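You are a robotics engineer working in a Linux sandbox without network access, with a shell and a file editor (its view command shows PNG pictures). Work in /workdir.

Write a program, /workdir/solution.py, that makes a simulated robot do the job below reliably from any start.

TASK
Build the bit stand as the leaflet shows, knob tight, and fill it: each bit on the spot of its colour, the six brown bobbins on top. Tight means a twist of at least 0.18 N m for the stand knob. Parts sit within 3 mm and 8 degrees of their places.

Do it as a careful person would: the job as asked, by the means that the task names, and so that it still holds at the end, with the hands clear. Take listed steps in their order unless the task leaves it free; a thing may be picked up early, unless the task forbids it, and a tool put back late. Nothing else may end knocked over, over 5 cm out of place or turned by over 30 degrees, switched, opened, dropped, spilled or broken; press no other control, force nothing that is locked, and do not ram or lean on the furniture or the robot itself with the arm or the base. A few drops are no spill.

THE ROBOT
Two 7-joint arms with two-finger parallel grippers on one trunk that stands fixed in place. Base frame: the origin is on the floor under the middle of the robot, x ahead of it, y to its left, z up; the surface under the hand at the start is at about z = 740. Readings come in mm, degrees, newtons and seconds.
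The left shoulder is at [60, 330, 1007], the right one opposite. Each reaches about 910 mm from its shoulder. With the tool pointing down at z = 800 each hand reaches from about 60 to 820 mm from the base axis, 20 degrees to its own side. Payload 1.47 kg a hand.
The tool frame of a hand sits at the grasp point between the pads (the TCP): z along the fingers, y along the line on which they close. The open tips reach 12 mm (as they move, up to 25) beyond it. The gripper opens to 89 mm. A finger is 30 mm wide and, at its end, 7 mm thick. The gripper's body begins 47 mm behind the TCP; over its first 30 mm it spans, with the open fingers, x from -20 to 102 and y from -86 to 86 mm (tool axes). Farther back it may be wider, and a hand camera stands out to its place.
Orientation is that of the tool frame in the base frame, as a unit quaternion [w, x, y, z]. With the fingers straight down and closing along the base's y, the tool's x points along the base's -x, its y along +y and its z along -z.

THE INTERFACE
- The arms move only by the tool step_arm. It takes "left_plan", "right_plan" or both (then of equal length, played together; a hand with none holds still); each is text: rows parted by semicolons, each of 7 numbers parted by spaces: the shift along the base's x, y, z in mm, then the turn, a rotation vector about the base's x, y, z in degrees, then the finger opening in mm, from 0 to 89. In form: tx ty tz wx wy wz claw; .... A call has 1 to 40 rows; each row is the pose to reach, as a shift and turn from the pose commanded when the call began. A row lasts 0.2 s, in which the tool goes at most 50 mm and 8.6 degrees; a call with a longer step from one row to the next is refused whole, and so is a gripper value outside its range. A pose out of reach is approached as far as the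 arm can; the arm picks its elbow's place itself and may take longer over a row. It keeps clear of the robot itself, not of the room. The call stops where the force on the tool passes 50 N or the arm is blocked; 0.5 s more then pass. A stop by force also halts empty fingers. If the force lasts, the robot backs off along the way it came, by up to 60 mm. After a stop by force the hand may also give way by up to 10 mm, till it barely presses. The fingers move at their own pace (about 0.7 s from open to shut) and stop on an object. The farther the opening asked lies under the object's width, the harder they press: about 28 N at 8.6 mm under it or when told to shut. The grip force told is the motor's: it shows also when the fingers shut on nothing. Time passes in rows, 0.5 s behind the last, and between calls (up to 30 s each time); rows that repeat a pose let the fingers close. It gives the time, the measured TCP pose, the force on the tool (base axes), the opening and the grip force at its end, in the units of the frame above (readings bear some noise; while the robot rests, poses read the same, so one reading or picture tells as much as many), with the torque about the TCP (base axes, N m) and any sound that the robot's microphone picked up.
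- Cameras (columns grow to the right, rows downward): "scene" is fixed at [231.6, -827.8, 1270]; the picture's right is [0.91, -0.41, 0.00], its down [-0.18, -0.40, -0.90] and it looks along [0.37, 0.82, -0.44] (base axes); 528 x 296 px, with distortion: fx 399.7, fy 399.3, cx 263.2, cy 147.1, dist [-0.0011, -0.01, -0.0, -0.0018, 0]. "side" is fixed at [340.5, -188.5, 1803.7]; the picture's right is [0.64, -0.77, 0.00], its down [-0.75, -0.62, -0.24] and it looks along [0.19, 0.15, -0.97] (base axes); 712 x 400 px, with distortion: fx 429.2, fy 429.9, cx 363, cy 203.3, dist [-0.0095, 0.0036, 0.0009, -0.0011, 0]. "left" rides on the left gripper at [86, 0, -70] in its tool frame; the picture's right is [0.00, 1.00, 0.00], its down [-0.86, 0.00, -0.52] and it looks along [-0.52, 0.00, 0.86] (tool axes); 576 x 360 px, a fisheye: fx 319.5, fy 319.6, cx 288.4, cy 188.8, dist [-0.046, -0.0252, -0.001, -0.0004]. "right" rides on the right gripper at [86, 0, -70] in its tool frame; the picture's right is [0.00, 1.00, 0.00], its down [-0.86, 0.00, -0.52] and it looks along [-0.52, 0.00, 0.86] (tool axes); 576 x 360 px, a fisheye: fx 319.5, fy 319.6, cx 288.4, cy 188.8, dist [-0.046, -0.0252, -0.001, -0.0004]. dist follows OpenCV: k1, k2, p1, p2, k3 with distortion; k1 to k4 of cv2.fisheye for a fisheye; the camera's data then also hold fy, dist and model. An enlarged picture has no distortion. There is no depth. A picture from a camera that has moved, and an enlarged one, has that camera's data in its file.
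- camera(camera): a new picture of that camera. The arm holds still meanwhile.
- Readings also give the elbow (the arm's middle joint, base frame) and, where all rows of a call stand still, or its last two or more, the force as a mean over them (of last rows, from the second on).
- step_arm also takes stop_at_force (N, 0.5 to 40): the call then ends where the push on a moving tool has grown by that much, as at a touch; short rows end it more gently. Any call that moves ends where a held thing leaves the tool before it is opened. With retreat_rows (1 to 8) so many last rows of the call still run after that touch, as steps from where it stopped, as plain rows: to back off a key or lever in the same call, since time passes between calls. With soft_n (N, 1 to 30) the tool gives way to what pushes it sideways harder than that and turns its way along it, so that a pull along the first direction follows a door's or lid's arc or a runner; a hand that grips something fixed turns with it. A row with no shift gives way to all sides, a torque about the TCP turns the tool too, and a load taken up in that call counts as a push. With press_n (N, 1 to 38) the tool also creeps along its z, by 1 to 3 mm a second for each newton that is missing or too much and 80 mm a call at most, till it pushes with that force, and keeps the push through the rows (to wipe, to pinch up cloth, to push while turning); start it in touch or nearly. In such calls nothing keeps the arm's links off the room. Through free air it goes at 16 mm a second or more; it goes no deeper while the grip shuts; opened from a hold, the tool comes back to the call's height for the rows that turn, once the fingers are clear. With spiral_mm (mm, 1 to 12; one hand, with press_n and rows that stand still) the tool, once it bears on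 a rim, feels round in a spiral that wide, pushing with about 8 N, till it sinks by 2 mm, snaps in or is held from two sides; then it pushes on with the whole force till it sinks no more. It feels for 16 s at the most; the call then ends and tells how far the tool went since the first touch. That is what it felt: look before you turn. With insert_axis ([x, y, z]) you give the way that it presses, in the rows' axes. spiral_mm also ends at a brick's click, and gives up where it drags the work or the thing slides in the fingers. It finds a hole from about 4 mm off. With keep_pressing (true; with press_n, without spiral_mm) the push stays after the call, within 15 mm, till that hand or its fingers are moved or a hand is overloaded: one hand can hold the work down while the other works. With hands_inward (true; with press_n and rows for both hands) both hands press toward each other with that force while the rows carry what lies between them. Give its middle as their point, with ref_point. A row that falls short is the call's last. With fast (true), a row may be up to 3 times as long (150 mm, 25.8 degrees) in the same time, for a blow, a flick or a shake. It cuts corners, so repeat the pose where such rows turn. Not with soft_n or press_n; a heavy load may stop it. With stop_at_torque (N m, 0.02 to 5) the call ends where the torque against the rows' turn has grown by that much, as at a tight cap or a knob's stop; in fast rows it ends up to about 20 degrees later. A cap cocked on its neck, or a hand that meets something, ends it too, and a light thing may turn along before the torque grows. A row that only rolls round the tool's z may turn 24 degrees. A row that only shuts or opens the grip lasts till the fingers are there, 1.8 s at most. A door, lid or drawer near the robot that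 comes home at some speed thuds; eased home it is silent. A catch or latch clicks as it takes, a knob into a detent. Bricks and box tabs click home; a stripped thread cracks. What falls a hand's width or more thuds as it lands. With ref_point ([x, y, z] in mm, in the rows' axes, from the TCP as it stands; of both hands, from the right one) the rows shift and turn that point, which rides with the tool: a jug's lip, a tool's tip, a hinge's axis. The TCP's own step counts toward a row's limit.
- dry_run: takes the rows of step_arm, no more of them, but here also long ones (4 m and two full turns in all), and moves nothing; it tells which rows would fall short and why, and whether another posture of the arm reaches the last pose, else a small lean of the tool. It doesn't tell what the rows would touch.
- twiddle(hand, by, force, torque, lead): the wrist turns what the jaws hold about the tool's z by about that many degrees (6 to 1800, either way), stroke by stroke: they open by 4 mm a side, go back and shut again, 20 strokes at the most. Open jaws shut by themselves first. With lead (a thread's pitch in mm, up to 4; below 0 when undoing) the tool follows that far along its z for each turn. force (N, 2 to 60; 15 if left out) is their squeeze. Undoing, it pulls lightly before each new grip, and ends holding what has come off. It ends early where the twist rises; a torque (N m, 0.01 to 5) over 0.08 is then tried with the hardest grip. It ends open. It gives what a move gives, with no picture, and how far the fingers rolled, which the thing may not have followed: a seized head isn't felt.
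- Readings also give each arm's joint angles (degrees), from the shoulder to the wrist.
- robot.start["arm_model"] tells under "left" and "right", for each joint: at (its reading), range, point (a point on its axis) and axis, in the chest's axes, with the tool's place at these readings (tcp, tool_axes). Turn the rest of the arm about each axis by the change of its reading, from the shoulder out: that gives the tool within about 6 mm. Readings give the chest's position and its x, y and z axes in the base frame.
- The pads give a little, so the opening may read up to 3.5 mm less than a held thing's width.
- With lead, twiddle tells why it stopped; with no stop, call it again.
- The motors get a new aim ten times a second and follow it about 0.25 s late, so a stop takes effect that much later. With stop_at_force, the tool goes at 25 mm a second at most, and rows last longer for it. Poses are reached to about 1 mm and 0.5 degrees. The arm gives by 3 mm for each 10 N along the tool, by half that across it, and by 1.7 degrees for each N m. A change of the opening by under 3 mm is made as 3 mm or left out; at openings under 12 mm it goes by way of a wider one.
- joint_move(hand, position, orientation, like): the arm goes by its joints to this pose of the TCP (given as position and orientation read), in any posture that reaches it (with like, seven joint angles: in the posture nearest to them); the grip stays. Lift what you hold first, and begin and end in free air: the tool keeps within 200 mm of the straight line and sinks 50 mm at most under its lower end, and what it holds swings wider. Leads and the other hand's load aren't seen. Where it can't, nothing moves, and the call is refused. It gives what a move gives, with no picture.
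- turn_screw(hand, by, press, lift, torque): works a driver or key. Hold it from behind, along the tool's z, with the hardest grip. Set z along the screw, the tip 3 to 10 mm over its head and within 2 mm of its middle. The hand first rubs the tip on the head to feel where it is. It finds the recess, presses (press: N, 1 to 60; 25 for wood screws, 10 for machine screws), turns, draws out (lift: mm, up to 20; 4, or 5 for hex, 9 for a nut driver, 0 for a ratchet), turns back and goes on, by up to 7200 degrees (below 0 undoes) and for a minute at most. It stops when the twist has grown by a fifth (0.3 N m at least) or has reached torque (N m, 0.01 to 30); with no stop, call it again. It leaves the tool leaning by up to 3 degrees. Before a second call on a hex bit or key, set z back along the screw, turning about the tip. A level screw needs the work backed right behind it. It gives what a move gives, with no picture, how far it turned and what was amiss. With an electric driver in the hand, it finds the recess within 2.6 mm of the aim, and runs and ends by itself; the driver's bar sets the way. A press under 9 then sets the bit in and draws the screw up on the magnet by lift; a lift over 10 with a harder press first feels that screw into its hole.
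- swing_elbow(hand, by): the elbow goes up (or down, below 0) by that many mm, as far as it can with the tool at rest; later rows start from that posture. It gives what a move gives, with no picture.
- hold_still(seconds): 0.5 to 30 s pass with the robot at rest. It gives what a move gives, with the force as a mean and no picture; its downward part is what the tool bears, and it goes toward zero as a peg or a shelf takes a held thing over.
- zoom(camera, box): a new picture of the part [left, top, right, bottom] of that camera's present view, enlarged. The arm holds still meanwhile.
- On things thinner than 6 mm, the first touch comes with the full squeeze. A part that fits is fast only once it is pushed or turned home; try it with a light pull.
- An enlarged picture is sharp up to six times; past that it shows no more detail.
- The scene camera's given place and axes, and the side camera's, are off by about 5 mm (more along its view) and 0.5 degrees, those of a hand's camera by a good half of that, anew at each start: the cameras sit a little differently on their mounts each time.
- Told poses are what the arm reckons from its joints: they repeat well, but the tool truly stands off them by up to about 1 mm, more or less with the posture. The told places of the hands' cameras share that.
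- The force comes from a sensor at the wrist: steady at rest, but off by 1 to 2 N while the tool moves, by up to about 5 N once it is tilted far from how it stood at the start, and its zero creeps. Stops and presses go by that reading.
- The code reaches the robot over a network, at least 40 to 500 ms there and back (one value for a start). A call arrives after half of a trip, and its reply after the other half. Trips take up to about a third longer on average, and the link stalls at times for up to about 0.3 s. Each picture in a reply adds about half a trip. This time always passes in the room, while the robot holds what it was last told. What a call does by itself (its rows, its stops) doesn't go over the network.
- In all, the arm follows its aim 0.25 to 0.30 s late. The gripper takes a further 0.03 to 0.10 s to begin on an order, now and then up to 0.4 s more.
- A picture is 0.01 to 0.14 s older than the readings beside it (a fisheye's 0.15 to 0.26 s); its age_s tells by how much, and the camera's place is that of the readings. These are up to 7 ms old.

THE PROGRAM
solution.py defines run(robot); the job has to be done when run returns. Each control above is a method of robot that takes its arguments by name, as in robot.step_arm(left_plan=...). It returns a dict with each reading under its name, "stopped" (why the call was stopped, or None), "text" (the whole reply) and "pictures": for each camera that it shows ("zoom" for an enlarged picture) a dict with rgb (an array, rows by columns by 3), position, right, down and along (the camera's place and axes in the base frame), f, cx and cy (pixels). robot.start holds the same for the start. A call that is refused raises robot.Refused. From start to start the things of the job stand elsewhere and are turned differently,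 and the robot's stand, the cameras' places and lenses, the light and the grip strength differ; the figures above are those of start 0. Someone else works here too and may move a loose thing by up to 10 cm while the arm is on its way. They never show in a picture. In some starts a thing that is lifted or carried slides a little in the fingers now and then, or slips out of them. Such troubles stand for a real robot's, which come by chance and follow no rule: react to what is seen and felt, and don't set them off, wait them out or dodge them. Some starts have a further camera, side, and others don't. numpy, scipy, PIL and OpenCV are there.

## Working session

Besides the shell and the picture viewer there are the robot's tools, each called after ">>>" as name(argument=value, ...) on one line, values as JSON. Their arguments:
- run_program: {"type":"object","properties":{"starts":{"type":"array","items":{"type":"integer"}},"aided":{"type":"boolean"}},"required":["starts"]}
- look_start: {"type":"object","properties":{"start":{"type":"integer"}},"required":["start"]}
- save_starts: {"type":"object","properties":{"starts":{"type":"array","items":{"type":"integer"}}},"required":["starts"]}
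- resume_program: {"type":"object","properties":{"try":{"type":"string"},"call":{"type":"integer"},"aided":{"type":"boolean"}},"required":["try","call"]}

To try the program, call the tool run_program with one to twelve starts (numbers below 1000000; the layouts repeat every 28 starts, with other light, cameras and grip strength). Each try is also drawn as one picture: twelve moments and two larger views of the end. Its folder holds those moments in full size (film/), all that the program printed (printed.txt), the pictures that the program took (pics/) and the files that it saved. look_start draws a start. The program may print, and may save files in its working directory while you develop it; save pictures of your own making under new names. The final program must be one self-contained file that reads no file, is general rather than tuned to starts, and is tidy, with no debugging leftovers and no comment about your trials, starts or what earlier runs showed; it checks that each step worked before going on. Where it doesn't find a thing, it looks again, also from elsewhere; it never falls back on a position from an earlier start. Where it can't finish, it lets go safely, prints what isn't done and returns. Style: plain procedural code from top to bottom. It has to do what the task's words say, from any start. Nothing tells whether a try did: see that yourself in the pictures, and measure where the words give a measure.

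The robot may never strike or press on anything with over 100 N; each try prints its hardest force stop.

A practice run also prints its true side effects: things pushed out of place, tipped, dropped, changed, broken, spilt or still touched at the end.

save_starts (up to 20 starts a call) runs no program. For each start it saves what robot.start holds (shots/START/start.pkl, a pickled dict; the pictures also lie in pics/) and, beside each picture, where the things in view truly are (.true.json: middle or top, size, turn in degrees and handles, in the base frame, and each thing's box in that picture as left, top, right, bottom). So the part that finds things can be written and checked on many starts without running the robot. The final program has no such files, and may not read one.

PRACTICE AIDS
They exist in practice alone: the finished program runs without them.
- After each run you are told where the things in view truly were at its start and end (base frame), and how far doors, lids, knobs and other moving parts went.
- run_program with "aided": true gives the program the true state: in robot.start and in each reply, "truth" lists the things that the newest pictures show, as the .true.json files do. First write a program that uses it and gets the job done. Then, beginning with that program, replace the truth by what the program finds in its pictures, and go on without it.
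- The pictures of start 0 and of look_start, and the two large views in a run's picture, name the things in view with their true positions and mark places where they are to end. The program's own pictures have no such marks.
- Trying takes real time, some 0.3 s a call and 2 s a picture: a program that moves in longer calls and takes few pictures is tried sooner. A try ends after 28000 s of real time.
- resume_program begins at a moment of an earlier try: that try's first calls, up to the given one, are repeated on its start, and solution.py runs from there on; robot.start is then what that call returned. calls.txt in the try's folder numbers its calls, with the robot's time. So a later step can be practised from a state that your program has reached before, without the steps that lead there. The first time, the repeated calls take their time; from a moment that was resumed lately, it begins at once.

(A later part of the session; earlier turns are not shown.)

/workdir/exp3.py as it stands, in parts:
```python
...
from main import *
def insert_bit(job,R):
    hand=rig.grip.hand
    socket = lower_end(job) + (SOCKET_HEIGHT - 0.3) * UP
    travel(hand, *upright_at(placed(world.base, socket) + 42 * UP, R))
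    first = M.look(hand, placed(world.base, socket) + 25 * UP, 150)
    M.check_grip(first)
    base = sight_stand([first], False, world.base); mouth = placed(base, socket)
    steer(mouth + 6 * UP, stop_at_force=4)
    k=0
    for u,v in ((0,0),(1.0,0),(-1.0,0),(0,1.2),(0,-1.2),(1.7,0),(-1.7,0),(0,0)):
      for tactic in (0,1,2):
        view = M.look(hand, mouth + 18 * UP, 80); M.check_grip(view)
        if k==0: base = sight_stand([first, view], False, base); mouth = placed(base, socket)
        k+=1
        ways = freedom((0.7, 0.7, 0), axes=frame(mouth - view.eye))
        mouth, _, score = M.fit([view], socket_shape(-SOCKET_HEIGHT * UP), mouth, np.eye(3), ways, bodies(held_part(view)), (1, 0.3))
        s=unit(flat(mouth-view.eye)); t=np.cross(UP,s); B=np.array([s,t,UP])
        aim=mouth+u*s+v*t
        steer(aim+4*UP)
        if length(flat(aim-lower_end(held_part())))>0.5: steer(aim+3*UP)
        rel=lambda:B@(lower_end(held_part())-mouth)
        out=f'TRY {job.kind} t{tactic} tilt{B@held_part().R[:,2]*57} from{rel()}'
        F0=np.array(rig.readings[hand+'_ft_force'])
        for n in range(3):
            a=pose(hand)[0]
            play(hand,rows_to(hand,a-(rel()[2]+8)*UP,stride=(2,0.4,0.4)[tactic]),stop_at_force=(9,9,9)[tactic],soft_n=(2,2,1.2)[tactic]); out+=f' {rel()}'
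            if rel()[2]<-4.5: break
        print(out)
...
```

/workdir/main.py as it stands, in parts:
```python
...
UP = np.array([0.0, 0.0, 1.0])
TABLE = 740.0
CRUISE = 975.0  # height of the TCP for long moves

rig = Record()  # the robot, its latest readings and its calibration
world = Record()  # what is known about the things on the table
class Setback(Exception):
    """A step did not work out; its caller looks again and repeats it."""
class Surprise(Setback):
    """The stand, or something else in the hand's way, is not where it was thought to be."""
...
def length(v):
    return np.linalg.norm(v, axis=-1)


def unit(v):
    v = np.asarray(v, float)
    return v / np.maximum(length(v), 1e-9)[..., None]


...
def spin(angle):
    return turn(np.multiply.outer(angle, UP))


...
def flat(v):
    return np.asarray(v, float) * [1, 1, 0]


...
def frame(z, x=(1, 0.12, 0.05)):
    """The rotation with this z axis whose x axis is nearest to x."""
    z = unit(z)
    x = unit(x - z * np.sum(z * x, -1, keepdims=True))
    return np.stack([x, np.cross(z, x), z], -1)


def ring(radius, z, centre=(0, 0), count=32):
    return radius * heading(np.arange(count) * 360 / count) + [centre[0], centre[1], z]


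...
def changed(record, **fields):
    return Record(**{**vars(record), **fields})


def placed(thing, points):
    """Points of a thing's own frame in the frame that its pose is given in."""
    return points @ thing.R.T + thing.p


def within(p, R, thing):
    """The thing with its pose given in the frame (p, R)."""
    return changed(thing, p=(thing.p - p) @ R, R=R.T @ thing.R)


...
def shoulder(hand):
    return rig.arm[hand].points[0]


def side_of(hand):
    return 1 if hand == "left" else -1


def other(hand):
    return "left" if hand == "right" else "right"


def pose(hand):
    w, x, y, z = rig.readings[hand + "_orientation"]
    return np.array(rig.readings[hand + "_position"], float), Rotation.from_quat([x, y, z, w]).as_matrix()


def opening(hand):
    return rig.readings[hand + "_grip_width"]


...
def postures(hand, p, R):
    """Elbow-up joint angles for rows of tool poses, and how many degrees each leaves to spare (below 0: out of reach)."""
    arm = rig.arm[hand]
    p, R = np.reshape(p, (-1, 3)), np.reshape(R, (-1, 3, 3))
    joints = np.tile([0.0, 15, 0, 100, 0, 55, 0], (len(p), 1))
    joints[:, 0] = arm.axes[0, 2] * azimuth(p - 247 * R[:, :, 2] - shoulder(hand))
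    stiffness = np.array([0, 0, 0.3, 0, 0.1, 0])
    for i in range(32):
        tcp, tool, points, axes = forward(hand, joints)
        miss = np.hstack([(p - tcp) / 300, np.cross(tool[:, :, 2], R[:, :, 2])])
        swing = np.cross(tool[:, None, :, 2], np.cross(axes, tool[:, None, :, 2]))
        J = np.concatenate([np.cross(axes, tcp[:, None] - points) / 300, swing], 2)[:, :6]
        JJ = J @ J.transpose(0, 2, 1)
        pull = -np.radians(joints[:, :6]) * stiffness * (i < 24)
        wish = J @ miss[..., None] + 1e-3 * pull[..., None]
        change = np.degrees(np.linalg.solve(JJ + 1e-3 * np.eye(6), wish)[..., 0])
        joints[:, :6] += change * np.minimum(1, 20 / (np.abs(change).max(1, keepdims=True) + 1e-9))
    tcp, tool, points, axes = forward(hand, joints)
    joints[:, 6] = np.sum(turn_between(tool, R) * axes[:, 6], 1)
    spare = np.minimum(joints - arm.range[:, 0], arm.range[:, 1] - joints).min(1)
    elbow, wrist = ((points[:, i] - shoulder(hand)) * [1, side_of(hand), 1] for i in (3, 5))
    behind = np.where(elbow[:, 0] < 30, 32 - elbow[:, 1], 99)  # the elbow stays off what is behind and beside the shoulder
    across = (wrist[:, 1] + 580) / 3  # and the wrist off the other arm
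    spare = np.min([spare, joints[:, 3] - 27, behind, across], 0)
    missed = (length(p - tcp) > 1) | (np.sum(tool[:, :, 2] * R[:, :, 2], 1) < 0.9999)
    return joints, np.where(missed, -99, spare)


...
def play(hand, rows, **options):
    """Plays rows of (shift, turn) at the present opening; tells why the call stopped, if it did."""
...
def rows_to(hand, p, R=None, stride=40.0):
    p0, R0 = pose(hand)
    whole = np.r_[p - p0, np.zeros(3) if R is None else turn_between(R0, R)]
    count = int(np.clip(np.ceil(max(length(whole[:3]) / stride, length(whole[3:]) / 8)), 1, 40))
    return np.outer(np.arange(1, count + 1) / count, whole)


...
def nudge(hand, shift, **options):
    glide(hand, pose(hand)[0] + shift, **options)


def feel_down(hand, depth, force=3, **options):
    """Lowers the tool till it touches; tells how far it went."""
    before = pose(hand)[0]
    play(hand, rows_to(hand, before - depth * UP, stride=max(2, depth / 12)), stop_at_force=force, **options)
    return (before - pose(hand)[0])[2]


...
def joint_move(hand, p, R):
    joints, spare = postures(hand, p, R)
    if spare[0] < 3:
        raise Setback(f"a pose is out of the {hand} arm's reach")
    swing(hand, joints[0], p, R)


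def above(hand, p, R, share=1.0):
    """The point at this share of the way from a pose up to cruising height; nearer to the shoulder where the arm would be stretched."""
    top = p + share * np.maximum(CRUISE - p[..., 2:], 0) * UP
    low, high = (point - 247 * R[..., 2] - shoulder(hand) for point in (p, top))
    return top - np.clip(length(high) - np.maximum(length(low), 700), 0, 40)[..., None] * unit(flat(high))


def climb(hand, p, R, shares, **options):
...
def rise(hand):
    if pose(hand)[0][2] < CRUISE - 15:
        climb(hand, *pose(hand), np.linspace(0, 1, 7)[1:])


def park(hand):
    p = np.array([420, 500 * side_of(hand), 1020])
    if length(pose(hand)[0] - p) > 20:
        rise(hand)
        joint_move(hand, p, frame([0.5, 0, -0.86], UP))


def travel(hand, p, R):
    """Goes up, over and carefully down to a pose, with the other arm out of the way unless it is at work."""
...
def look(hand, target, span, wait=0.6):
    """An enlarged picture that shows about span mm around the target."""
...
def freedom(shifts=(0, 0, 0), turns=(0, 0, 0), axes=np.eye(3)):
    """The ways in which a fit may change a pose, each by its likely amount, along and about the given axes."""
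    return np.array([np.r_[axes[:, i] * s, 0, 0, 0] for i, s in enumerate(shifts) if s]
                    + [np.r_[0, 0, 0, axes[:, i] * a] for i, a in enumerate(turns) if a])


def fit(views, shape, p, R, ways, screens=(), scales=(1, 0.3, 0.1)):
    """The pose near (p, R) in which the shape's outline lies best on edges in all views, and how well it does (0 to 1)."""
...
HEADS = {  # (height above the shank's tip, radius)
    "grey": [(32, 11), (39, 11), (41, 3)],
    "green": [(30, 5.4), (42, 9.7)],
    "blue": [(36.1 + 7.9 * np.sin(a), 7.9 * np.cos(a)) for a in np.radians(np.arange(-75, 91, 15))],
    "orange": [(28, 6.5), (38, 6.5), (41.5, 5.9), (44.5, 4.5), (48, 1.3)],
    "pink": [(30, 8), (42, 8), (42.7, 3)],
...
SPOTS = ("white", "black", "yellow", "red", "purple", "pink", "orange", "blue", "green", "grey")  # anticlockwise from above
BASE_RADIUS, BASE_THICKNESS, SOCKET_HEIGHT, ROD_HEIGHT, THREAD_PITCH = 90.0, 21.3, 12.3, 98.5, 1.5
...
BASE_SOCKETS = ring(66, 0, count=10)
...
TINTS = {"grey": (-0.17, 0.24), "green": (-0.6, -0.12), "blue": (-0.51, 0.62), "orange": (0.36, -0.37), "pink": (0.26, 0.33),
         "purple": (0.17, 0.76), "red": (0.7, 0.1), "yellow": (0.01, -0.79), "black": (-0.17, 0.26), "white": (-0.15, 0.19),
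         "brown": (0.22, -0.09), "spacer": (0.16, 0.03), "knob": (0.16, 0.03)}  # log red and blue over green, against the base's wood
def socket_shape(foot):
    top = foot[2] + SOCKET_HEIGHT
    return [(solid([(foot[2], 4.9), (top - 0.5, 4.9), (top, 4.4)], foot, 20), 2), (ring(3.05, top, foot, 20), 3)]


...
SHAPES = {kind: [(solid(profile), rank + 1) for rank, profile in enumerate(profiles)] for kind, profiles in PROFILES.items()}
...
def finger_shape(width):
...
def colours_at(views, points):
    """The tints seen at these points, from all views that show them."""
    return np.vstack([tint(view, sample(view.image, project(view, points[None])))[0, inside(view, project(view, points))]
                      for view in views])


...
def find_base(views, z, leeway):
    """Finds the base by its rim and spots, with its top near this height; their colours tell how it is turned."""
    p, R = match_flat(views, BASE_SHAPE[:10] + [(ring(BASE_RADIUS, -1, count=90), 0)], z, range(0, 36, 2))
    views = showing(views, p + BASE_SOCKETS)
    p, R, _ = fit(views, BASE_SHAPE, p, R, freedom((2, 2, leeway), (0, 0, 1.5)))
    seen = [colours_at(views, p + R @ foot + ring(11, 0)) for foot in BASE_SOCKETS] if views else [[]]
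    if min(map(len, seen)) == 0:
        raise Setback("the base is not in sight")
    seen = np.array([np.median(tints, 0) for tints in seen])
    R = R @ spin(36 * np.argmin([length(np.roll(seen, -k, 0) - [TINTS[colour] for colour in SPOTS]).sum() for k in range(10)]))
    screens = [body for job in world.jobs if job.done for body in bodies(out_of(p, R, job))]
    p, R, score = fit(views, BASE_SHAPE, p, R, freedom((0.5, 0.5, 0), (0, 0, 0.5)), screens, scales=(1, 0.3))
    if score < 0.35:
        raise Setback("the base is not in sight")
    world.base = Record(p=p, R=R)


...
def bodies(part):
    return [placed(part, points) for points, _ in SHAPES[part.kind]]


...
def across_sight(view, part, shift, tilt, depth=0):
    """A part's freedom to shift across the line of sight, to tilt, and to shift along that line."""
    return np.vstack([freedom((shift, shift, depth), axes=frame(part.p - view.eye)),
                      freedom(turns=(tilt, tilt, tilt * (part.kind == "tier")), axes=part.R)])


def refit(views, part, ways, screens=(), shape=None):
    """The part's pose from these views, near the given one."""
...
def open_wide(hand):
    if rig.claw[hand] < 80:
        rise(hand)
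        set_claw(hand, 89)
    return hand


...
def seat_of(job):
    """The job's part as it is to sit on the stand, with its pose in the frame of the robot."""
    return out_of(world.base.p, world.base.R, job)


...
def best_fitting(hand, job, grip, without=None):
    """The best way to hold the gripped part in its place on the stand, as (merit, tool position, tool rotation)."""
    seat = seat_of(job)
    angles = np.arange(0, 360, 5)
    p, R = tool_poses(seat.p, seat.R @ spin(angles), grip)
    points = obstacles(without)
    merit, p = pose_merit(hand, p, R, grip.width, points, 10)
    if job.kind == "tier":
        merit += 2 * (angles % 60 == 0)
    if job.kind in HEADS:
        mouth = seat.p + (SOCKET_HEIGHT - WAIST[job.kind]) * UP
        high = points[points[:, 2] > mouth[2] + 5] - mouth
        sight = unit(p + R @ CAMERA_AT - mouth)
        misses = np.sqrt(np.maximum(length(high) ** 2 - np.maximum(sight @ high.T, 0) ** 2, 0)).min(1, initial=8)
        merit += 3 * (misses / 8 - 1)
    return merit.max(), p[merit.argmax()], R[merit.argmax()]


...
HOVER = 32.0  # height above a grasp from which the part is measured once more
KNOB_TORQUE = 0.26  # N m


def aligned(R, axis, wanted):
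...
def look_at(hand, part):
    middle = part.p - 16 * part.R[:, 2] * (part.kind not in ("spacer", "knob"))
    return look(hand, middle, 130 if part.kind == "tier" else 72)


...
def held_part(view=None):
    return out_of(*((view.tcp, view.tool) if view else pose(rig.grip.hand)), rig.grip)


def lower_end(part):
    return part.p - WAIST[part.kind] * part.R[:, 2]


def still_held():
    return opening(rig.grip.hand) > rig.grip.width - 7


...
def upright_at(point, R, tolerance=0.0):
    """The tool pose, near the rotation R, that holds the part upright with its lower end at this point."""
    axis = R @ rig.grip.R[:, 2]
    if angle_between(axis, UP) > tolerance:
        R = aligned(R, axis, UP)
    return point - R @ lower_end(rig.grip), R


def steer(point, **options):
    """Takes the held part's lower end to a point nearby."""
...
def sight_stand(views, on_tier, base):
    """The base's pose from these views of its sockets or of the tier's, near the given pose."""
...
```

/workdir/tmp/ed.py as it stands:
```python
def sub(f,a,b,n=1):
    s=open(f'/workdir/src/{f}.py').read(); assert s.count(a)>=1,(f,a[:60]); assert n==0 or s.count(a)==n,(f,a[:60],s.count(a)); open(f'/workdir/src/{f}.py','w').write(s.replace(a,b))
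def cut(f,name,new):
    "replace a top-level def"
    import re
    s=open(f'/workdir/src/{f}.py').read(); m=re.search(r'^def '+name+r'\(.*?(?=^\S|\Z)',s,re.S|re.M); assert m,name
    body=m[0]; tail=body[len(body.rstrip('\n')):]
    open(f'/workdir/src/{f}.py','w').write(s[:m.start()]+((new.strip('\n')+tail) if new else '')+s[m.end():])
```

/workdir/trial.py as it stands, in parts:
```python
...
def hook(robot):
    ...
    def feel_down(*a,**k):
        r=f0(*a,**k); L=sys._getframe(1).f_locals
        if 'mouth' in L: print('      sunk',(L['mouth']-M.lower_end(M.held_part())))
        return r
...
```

```bash
cd /workdir; cat > tmp/e2.py <<'E'
from ed import *
cut('b_arm','park','''
def park(hand):
    """Takes the hand to its side of the table, from where its camera overlooks the stand."""
    p, inward = np.array([450, 495 * side_of(hand), 1015]), unit([0.3, -side_of(hand), 0])
    if length(pose(hand)[0] - p) > 20:
        rise(hand)
        joint_move(hand, p, frame(0.5 * inward - UP, -inward))
''')
cut('b_arm','above','''
def above(hand, p, R, share=1.0):
    """The point at this share of the way from a pose up to cruising height, which bends inward where the arm would be stretched."""
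    lift = np.maximum(CRUISE - p[..., 2:], 0) * UP
    reach = p + lift - WRIST * R[..., 2] - shoulder(hand)
    return p + share * lift - share ** 2 * np.clip(length(reach) - 700, 0, 0.4 * length(lift))[..., None] * unit(flat(reach))
''')
sub('b_arm','p - 247 * R[:, :, 2]','p - WRIST * R[:, :, 2]')
sub('a_head','CRUISE = 975.0  # height of the TCP for long moves\n','CRUISE = 975.0  # height of the TCP for long moves\nWRIST = 247.0  # its distance from the middle of the wrist\n')
sub('b_arm','''    elbow, wrist = ((points[:, i] - shoulder(hand)) * [1, side_of(hand), 1] for i in (3, 5))
''','''    elbow = (points[:, 3] - shoulder(hand)) * [1, side_of(hand), 1]
''')
sub('b_arm','''    across = (wrist[:, 1] + 580) / 3  # and the wrist off the other arm
''','''    across = np.minimum(length(flat(points[:, 5] - shoulder(other(hand)))) - 300, side_of(hand) * points[:, 5, 1] + 260) / 3
''')
sub('b_arm','''    spare = np.min([spare, joints[:, 3] - 27, behind, across], 0)''','''    spare = np.min([spare, joints[:, 3] - 27, behind, across], 0)''')
cut('b_arm','feel_down','''
def feel_down(hand, depth, force=3, stride=None, **options):
    """Lowers the tool till it touches; tells how far it went."""
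    before = pose(hand)[0]
    play(hand, rows_to(hand, before - depth * UP, stride=stride or max(2, depth / 12)), stop_at_force=force, **options)
    return (before - pose(hand)[0])[2]
''')
sub('e_scene','''    seen = [colours_at(views, p + R @ foot + ring(11, 0)) for foot in BASE_SOCKETS] if views else [[]]
    if min(map(len, seen)) == 0:
        raise Setback("the base is not in sight")
    seen = np.array([np.median(tints, 0) for tints in seen])
    R = R @ spin(36 * np.argmin([length(np.roll(seen, -k, 0) - [TINTS[colour] for colour in SPOTS]).sum() for k in range(10)]))
''','''    seen = {i: colours_at(views, p + R @ foot + ring(11, 0)) for i, foot in enumerate(BASE_SOCKETS) if views}
    seen = {i: np.median(tints, 0) for i, tints in seen.items() if len(tints) > 8}
    if len(seen) < 6:
        raise Setback("the base is not in sight")
    R = R @ spin(36 * np.argmin([sum(length(seen[i] - TINTS[SPOTS[i - k]]) for i in seen) for k in range(10)]))
''')
cut('h_act','check_grip','''
def side_view():
    """The parked hand's view of the held part, lined up by the holding fingers, and the finger that stands before the part."""
    hand = rig.grip.hand
    p, R = pose(hand)
    view = look(open_wide(other(hand)), p + 20 * R[:, 2], 120, wait=0)
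    facing = R[:, 1] @ unit(view.eye - p)
    far, near = [points for points, _ in finger_shape(opening(hand))[2:]][::1 if facing > 0 else -1]
    seen, _, score = fit([view], [(far, 1), (near, 2)], p, R, freedom((3, 3, 0), axes=frame(p - view.eye)))
    if abs(facing) > 0.4 and score > 0.35:
        return changed(view, eye=view.eye + p - seen), near @ R.T + p
    return None, None


def check_grip(view=None, side=None, finger=None):
    """Makes sure that the part is still in the fingers, and measures how it sits there.
    The hand's own view tells little along its line of sight; for that there is the side view."""
    grip = rig.grip
    if not still_held():
        raise Setback(f"the {grip.kind} part is not in the fingers")
    view = view or look_at(grip.hand, held_part())
    part, shape = held_part(view), None
    if not grip.station and grip.kind in HEADS:
        limit = np.array([99, opening(grip.hand) / 2, 99])  # the pads sink into the head
        shape = [((np.clip(placed(grip, points), -limit, limit) - grip.p) @ grip.R, rank) for points, rank in SHAPES[grip.kind]]
    tilts = freedom(turns=(3, 1, 3), axes=view.tool)
    seen = refit([view], part, np.vstack([freedom((1.2, 1.2, 0), axes=frame(part.p - view.eye)), tilts]), shape=shape)
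    slid = refit([view], part, across_sight(view, part, 3.5, 9, 3), shape=shape)
    if slid.score > seen.score + 0.12:
        seen = slid
    if seen.score < 0.3:
        raise Setback(f"the {grip.kind} part is not to be seen in the fingers")
    if side:
        turned = refit([side], seen, freedom((1.5, 0, 1.5), (0, 6, 0), view.tool), [finger])
        both = refit([view, side], turned, freedom((1, 0.5, 1), (1, 1, 1), view.tool), [finger], shape)
        if turned.score > 0.35 and both.score > seen.score - 0.1:
            seen = both
    held = within(view.tcp, view.tool, seen)
    rig.grip = changed(grip, p=held.p, R=held.R)
''')
cut('h_act','insert_bit','''
def sight_socket(job):
    """From high over the socket: brings the held bit's tip just over its mouth; gives that mouth and the way in which it is seen."""
    hand, on_tier = rig.grip.hand, job.kind == "brown"
    first = look(hand, mouth_of(seat_of(job)) + 25 * UP, 150)
    check_grip(first, *side_view())
    base = sight_stand([first], on_tier, world.base)
    steer(placed(base, mouth_of(job)) + 6 * UP, stop_at_force=4)
    view = look(hand, placed(base, mouth_of(job)) + 18 * UP, 80)
    check_grip(view)
    mouth = placed(sight_stand([first, view], on_tier, base), mouth_of(job))
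    ways = freedom((0.7, 0.7, 0), axes=frame(mouth - view.eye))
    mouth, _, score = fit([view], socket_shape(-SOCKET_HEIGHT * UP), mouth, np.eye(3), ways, bodies(held_part(view)), (1, 0.3))
    if score < 0.3:
        raise Surprise("the socket is not where it was")
    return mouth, unit(flat(mouth - view.eye))


def push_in(mouth):
    """Lowers the bit slowly and yieldingly, so that the socket's funnel can guide it; tells whether it went in."""
    sunk = (mouth - held_tip())[2]
    for _ in range(4):
        depth, stride = (9, 0.4) if sunk < 5 else (19, 1.2)
        gain = feel_down(rig.grip.hand, depth - sunk, force=9, stride=stride, soft_n=1.5)
        sunk = (mouth - held_tip())[2]
        if not 0.8 < sunk < SOCKET_HEIGHT - 0.5 or gain < 0.3:
            break
    return sunk > 5


def insert_bit(job, R):
    """Steers the held bit's tip over its socket by sight and pushes it home; gives its seat as it was sighted."""
    hand = rig.grip.hand
    travel(hand, *upright_at(mouth_of(seat_of(job)) + 42 * UP, R))
    for offset in AIMS:
        mouth, onward = sight_socket(job)
        if length(flat(mouth - held_tip())) < 2.5:
            for _ in range(2):
                if length(flat(mouth + offset * onward - held_tip())) > 0.6:
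                    steer(mouth + offset * onward + 4 * UP)
            if push_in(mouth):
                return changed(job, p=mouth - mouth_of(job) + job.p, R=np.eye(3))
        nudge(hand, (mouth + 42 * UP - held_tip())[2] * UP)
    raise Setback(f"the {job.name} does not go into its socket")
''')
sub('h_act','''def still_held():''','''def mouth_of(seat):
    return lower_end(seat) + (SOCKET_HEIGHT - 0.3) * UP


def held_tip():
    return lower_end(held_part())


def still_held():''')
s=open('/workdir/src/h_act.py').read()
s=s.replace('lower_end(held_part())','held_tip()').replace('def held_tip():\n    return held_tip()','def held_tip():\n    return lower_end(held_part())')
s=s.replace('KNOB_TORQUE = 0.26  # N m\n','KNOB_TORQUE = 0.26  # N m\nAIMS = (-0.6, -0.6, -2.2, 1.0, -1.4, 0.2)  # beyond a socket\'s middle, along the line of sight, for one push after another\n')
open('/workdir/src/h_act.py','w').write(s)
sub('g_plan','''        merit += 3 * (misses / 8 - 1)
''','''        merit += 3 * (misses / 8 - 1) + 3 * np.minimum(np.abs(R[:, 1, 1]) - 0.7, 0)  # also to be seen from the side
''')
E
cd tmp && python e2.py; cd ..; python build.py; sed -i "s/if 'mouth' in L: print('      sunk',(L\['mouth'\]-M.lower_end(M.held_part())))/if 'mouth' in L: print('      sunk',L['mouth']-M.held_tip())/" trial.py
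python - <<'E'
s=open('/workdir/exp3.py').read()
s='''import trial, main as M, numpy as np
from main import *
def insert_bit(job,R):
    hand=rig.grip.hand
    travel(hand, *upright_at(mouth_of(seat_of(job)) + 42 * UP, R))
    for u,v in ((0,0),(2,0),(-2,0),(0,0),(-3,0),(1,0),(0,0),(-1,0)):
        mouth,s=M.sight_socket(job); t=np.cross(UP,s); B=np.array([s,t,UP])
        aim=mouth+u*s+v*t
        for _ in range(2):
            if length(flat(aim-held_tip()))>0.6: steer(aim+4*UP)
        rel=lambda:B@(held_tip()-mouth)
        out=f'TRY {job.kind} t2 tilt{B@held_part().R[:,2]*57} from{rel()}'
        for n in range(2):
            feel_down(hand,rel()[2]+8,force=9,stride=0.4,soft_n=1.5); out+=f' {rel()}'
            if rel()[2]<-4.5 or rel()[2]>-0.8: break
        print(out)
        play(hand,rows_to(hand,pose(hand)[0]+(5-rel()[2])*UP,stride=1.5),soft_n=1.5)
        nudge(hand,(42-rel()[2])*UP)
    return ins(job,R)
ins=M.insert_bit
M.insert_bit=insert_bit
run=trial.run
'''
open('/workdir/exp3.py','w').write(s)
E
echo '{"real":1100,"setbacks":3,"only":{"0":["white","blue"],"2":["grey","pink"],"3":["grey","blue"],"5":["black"],"7":["blue","green"],"9":["red","yellow"],"1":["blue"],"12":["green"]}}' > opt.json; python -c "import solution"; python t14.py 2>&1 | tail -5
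```

```text
  grey az179 z0.0 rl shift l a60 st-27 [-32.38   0.     3.5 ] from [762. 201.] to [435. 192. 752.] az-120 z-0.0 [0.3 0.2] 1.4s
  orange az-121 z-0.3 lr shift l a90 st-19 [-25.   0.  17.] from [726. 131.] to [435. 132. 750.] az-60 z0.0 [0.2 0.2] 1.8s
  white az-150 z0.1 rl shift l a45 st-19 [-26.44   0.     6.56] from [654. 303.] to [765. 283. 757.] az120 z-0.0 [0.3 0.2] 1.5s
  knob az166 z1.0 lr DIRECT r a0 [-6.  0. 14.] steady left [611.76  90.68 795.64] steady right [616.33 -65.71 801.96] 0.4s
  brown az-24 z-0.3 lr shift r a-105 st-27 [32.08  0.   20.99] from [ 685. -194.] to [ 617. -198.  766.] az120 z-0.0 [0.3 0.2] 2.5s
```

>>> run_program(starts=[0,2,3,7,9,12])

```text
start 0: the program ran to its end; ended at 743 s after 422 calls; force stops 0; side effects: none; picture: runs/020_start0/film.png
truly, at the start (base frame, mm): bit stand base middle [615.0, -40.0, 809.0], turned -90.0 degrees; barrel stone middle [554.0, 76.0, 757.0], turned 167.0 degrees; bullet stone middle [590.0, 103.0, 759.0], turned -130.0 degrees; ball stone middle [751.0, 193.0, 754.0], turned -73.0 degrees; cup stone middle [734.0, -34.0, 755.0], turned -76.0 degrees; saucer stone middle [683.0, 159.0, 760.0], turned -172.0 degrees; felt cone middle [725.0, 283.0, 756.0], turned 85.0 degrees; rubber point middle [758.0, 103.0, 755.0], turned -151.0 degrees; bristle wheel middle [624.0, 259.0, 763.0], turned -147.0 degrees; flap wheel middle [578.0, 304.0, 758.0], turned 150.0 degrees; buffing wheel middle [720.0, 142.0, 760.0], turned 78.0 degrees; turned spacer middle [534.0, -290.0, 764.0], turned -26.0 degrees; upper tier middle [493.0, -209.0, 778.0], turned 89.0 degrees; sanding bobbin middle [621.0, 104.0, 759.0], turned 147.0 degrees; sanding bobbin middle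 [589.0, -175.0, 755.0], turned 33.0 degrees; sanding bobbin middle [686.0, -279.0, 755.0], turned 21.0 degrees
truly, at the end (base frame, mm): bit stand base middle [615.0, -40.0, 809.0], turned -90.0 degrees; barrel stone middle [552.0, 76.0, 757.0], turned 167.0 degrees; bullet stone middle [589.0, 101.0, 759.0], turned -129.0 degrees; ball stone middle [595.0, -103.0, 792.0], turned 57.0 degrees; cup stone middle [735.0, -35.0, 754.0], turned -76.0 degrees; saucer stone middle [681.0, 158.0, 760.0], turned -172.0 degrees; felt cone middle [681.0, -39.0, 794.0], turned 1.0 degrees; rubber point middle [756.0, 102.0, 755.0], turned -151.0 degrees; bristle wheel middle [622.0, 257.0, 763.0], turned -147.0 degrees; flap wheel middle [576.0, 305.0, 758.0], turned 150.0 degrees; buffing wheel middle [720.0, 139.0, 760.0], turned 78.0 degrees; turned spacer middle [534.0, -290.0, 764.0], turned -26.0 degrees; upper tier middle [493.0, -209.0, 778.0], turned 89.0 degrees; sanding bobbin middle [619.0, 104.0, 759.0], turned 149.0 degrees; sanding bobbin middle [587.0, -176.0, 755.0], turned 33.0 degrees; sanding bobbin middle [684.0, -280.0, 755.0], turned 21.0 degrees

start 2: the program ran to its end; ended at 739 s after 410 calls; force stops 0; side effects: none; picture: runs/020_start2/film.png
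truly, at the start (base frame, mm): bit stand base middle [620.0, -40.0, 809.0], turned -90.0 degrees; barrel stone middle [689.0, 116.0, 757.0], turned 14.0 degrees; bullet stone middle [745.0, -25.0, 755.0], turned 89.0 degrees; ball stone middle [616.0, 270.0, 758.0], turned -169.0 degrees; cup stone middle [592.0, 95.0, 774.0], turned -90.0 degrees; saucer stone middle [744.0, 98.0, 760.0], turned -87.0 degrees; felt cone middle [750.0, 202.0, 756.0], turned -152.0 degrees; rubber point middle [557.0, 168.0, 755.0], turned -72.0 degrees; bristle wheel middle [710.0, 217.0, 759.0], turned -66.0 degrees; flap wheel middle [585.0, 305.0, 758.0], turned -174.0 degrees; buffing wheel middle [718.0, 149.0, 760.0], turned -88.0 degrees; turned spacer middle [491.0, -310.0, 764.0], turned -163.0 degrees; upper tier middle [520.0, -220.0, 778.0], turned 107.0 degrees; sanding bobbin middle [684.0, -155.0, 755.0], turned -178.0 degrees; sanding bobbin middle [731.0, -163.0, 755.0], turned 168.0 degrees; sanding bobbin middle [741.0, -323.0, 755.0], turned -6.0 degrees
truly, at the end (base frame, mm): bit stand base middle [620.0, -40.0, 809.0], turned -90.0 degrees; barrel stone middle [688.0, 110.0, 757.0], turned 11.0 degrees; bullet stone middle [745.0, -25.0, 755.0], turned 89.0 degrees; ball stone middle [616.0, 271.0, 758.0], turned -169.0 degrees; cup stone middle [592.0, 95.0, 774.0], turned -90.0 degrees; saucer stone middle [673.0, -78.0, 790.0], turned 156.0 degrees; felt cone middle [750.0, 202.0, 756.0], turned -152.0 degrees; rubber point middle [557.0, 168.0, 755.0], turned -72.0 degrees; bristle wheel middle [710.0, 217.0, 759.0], turned -66.0 degrees; flap wheel middle [585.0, 305.0, 758.0], turned -174.0 degrees; buffing wheel middle [718.0, 149.0, 760.0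], turned -88.0 degrees; turned spacer middle [491.0, -310.0, 764.0], turned -163.0 degrees; upper tier middle [520.0, -220.0, 778.0], turned 107.0 degrees; sanding bobbin middle [684.0, -155.0, 755.0], turned -178.0 degrees; sanding bobbin middle [731.0, -163.0, 755.0], turned 168.0 degrees; sanding bobbin middle [741.0, -323.0, 755.0], turned -6.0 degrees

start 3: the program ran to its end; ended at 809 s after 434 calls; force stops 0; side effects: none; picture: runs/020_start3/film.png
truly, at the start (base frame, mm): bit stand base middle [620.0, -40.0, 809.0], turned -90.0 degrees; barrel stone middle [669.0, 170.0, 761.0], turned -49.0 degrees; bullet stone middle [747.0, 56.0, 755.0], turned -58.0 degrees; ball stone middle [604.0, 286.0, 756.0], turned 115.0 degrees; cup stone middle [771.0, 157.0, 762.0], turned 86.0 degrees; saucer stone middle [586.0, 146.0, 759.0], turned 103.0 degrees; felt cone middle [680.0, 282.0, 755.0], turned -68.0 degrees; rubber point middle [603.0, 104.0, 759.0], turned -148.0 degrees; bristle wheel middle [718.0, 328.0, 759.0], turned 83.0 degrees; flap wheel middle [639.0, 321.0, 758.0], turned 159.0 degrees; buffing wheel middle [601.0, -185.0, 756.0], turned -159.0 degrees; turned spacer middle [523.0, -277.0, 764.0], turned 116.0 degrees; upper tier middle [451.0, -114.0, 776.0], turned -68.0 degrees; sanding bobbin middle [752.0, 113.0, 755.0], turned 14.0 degrees; sanding bobbin middle [760.0, -206.0, 755.0], turned 57.0 degrees; sanding bobbin middle [675.0, -309.0, 755.0], turned -33.0 degrees
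truly, at the end (base frame, mm): bit stand base middle [620.0, -40.0, 809.0], turned -90.0 degrees; barrel stone middle [669.0, 170.0, 761.0], turned -49.0 degrees; bullet stone middle [747.0, 56.0, 755.0], turned -58.0 degrees; ball stone middle [600.0, -102.0, 792.0], turned 59.0 degrees; cup stone middle [771.0, 157.0, 762.0], turned 86.0 degrees; saucer stone middle [673.0, -78.0, 791.0], turned 124.0 degrees; felt cone middle [680.0, 283.0, 755.0], turned -67.0 degrees; rubber point middle [603.0, 104.0, 759.0], turned -148.0 degrees; bristle wheel middle [718.0, 328.0, 759.0], turned 83.0 degrees; flap wheel middle [639.0, 321.0, 758.0], turned 159.0 degrees; buffing wheel middle [601.0, -185.0, 756.0], turned -159.0 degrees; turned spacer middle [523.0, -277.0, 764.0], turned 116.0 degrees; upper tier middle [451.0, -114.0, 776.0], turned -68.0 degrees; sanding bobbin middle [752.0, 113.0, 755.0], turned 14.0 degrees; sanding bobbin middle [760.0, -206.0, 755.0], turned 57.0 degrees; sanding bobbin middle [675.0, -309.0, 755.0], turned -33.0 degrees

start 7: the program ran to its end; ended at 868 s after 460 calls; force stops 0; side effects: none; picture: runs/020_start7/film.png
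truly, at the start (base frame, mm): bit stand base middle [620.0, -40.0, 809.0], turned -90.0 degrees; barrel stone middle [643.0, 56.0, 757.0], turned 86.0 degrees; bullet stone middle [685.0, 94.0, 755.0], turned -10.0 degrees; ball stone middle [728.0, 318.0, 754.0], turned -40.0 degrees; cup stone middle [573.0, -168.0, 754.0], turned 157.0 degrees; saucer stone middle [557.0, 134.0, 760.0], turned 24.0 degrees; felt cone middle [728.0, 265.0, 756.0], turned -152.0 degrees; rubber point middle [642.0, -151.0, 755.0], turned -89.0 degrees; bristle wheel middle [581.0, 311.0, 759.0], turned 75.0 degrees; flap wheel middle [678.0, 217.0, 758.0], turned 66.0 degrees; buffing wheel middle [738.0, 66.0, 760.0], turned 20.0 degrees; turned spacer middle [503.0, -315.0, 764.0], turned -54.0 degrees; upper tier middle [453.0, -218.0, 776.0], turned 119.0 degrees; sanding bobbin middle [761.0, -168.0, 755.0], turned -135.0 degrees; sanding bobbin middle [731.0, -89.0, 755.0], turned 109.0 degrees; sanding bobbin middle [778.0, -333.0, 761.0], turned -98.0 degrees
truly, at the end (base frame, mm): bit stand base middle [620.0, -40.0, 809.0], turned -90.0 degrees; barrel stone middle [644.0, 56.0, 757.0], turned 85.0 degrees; bullet stone middle [685.0, 94.0, 755.0], turned -10.0 degrees; ball stone middle [599.0, -102.0, 792.0], turned 98.0 degrees; cup stone middle [640.0, -103.0, 791.0], turned 122.0 degrees; saucer stone middle [557.0, 134.0, 760.0], turned 24.0 degrees; felt cone middle [728.0, 265.0, 756.0], turned -152.0 degrees; rubber point middle [642.0, -151.0, 755.0], turned -89.0 degrees; bristle wheel middle [581.0, 311.0, 759.0], turned 75.0 degrees; flap wheel middle [678.0, 217.0, 758.0], turned 66.0 degrees; buffing wheel middle [738.0, 66.0, 760.0], turned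 20.0 degrees; turned spacer middle [503.0, -315.0, 764.0], turned -54.0 degrees; upper tier middle [453.0, -218.0, 776.0], turned 119.0 degrees; sanding bobbin middle [761.0, -168.0, 755.0], turned -135.0 degrees; sanding bobbin middle [732.0, -89.0, 755.0], turned 109.0 degrees; sanding bobbin middle [778.0, -333.0, 761.0], turned -98.0 degrees

start 9: the program ran to its end; ended at 710 s after 413 calls; force stops 0; side effects: none; picture: runs/020_start9/film.png
truly, at the start (base frame, mm): bit stand base middle [574.0, 10.0, 809.0], turned 7.0 degrees; barrel stone middle [682.0, 234.0, 757.0], turned 121.0 degrees; bullet stone middle [592.0, 231.0, 777.0], turned -90.0 degrees; ball stone middle [740.0, 282.0, 754.0], turned 19.0 degrees; cup stone middle [686.0, 188.0, 754.0], turned 172.0 degrees; saucer stone middle [622.0, 153.0, 764.0], turned 150.0 degrees; felt cone middle [646.0, 384.0, 756.0], turned -36.0 degrees; rubber point middle [765.0, 218.0, 755.0], turned -97.0 degrees; bristle wheel middle [734.0, 240.0, 759.0], turned -95.0 degrees; flap wheel middle [683.0, 359.0, 758.0], turned -126.0 degrees; buffing wheel middle [725.0, 156.0, 760.0], turned -58.0 degrees; turned spacer middle [539.0, -262.0, 764.0], turned -42.0 degrees; upper tier middle [555.0, -160.0, 778.0], turned -90.0 degrees; sanding bobbin middle [764.0, -169.0, 755.0], turned 28.0 degrees; sanding bobbin middle [757.0, -111.0, 755.0], turned 178.0 degrees; sanding bobbin middle [692.0, -308.0, 755.0], turned -75.0 degrees
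truly, at the end (base frame, mm): bit stand base middle [574.0, 10.0, 809.0], turned 7.0 degrees; barrel stone middle [682.0, 234.0, 757.0], turned 121.0 degrees; bullet stone middle [592.0, 231.0, 777.0], turned -90.0 degrees; ball stone middle [740.0, 282.0, 754.0], turned 19.0 degrees; cup stone middle [686.0, 188.0, 754.0], turned 172.0 degrees; saucer stone middle [622.0, 153.0, 764.0], turned 150.0 degrees; felt cone middle [646.0, 384.0, 756.0], turned -36.0 degrees; rubber point middle [765.0, 218.0, 755.0], turned -97.0 degrees; bristle wheel middle [509.0, 23.0, 790.0], turned 65.0 degrees; flap wheel middle [513.0, -18.0, 791.0], turned 81.0 degrees; buffing wheel middle [725.0, 156.0, 760.0], turned -58.0 degrees; turned spacer middle [539.0, -262.0, 764.0], turned -42.0 degrees; upper tier middle [555.0, -160.0, 778.0], turned -90.0 degrees; sanding bobbin middle [764.0, -170.0, 755.0], turned 28.0 degrees; sanding bobbin middle [757.0, -111.0, 755.0], turned 178.0 degrees; sanding bobbin middle [692.0, -308.0, 755.0], turned -75.0 degrees

start 12: the program ran to its end; ended at 348 s after 187 calls; force stops 0; side effects: none; picture: runs/020_start12/film.png
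truly, at the start (base frame, mm): bit stand base middle [620.0, -40.0, 809.0], turned -90.0 degrees; barrel stone middle [603.0, 77.0, 757.0], turned 11.0 degrees; bullet stone middle [717.0, 155.0, 755.0], turned 146.0 degrees; ball stone middle [713.0, 331.0, 754.0], turned 61.0 degrees; cup stone middle [713.0, 121.0, 754.0], turned -6.0 degrees; saucer stone middle [752.0, 90.0, 760.0], turned -44.0 degrees; felt cone middle [700.0, 288.0, 756.0], turned 122.0 degrees; rubber point middle [694.0, 91.0, 755.0], turned 43.0 degrees; bristle wheel middle [616.0, 343.0, 759.0], turned -70.0 degrees; flap wheel middle [592.0, 224.0, 774.0], turned -90.0 degrees; buffing wheel middle [550.0, 108.0, 756.0], turned 140.0 degrees; turned spacer middle [480.0, -294.0, 764.0], turned 81.0 degrees; upper tier middle [534.0, -216.0, 778.0], turned 176.0 degrees; sanding bobbin middle [762.0, -167.0, 755.0], turned -102.0 degrees; sanding bobbin middle [759.0, 36.0, 755.0], turned -63.0 degrees; sanding bobbin middle [697.0, -426.0, 761.0], turned -55.0 degrees
truly, at the end (base frame, mm): bit stand base middle [620.0, -40.0, 809.0], turned -90.0 degrees; barrel stone middle [603.0, 77.0, 757.0], turned 11.0 degrees; bullet stone middle [717.0, 155.0, 755.0], turned 146.0 degrees; ball stone middle [713.0, 331.0, 754.0], turned 61.0 degrees; cup stone middle [641.0, -102.0, 791.0], turned 125.0 degrees; saucer stone middle [753.0, 93.0, 756.0], turned -35.0 degrees; felt cone middle [700.0, 288.0, 756.0], turned 122.0 degrees; rubber point middle [694.0, 91.0, 755.0], turned 43.0 degrees; bristle wheel middle [616.0, 343.0, 759.0], turned -70.0 degrees; flap wheel middle [592.0, 224.0, 774.0], turned -90.0 degrees; buffing wheel middle [550.0, 108.0, 756.0], turned 140.0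 degrees; turned spacer middle [480.0, -294.0, 764.0], turned 81.0 degrees; upper tier middle [534.0, -216.0, 778.0], turned 176.0 degrees; sanding bobbin middle [762.0, -167.0, 755.0], turned -102.0 degrees; sanding bobbin middle [759.0, 36.0, 755.0], turned -63.0 degrees; sanding bobbin middle [697.0, -426.0, 761.0], turned -55.0 degrees
```

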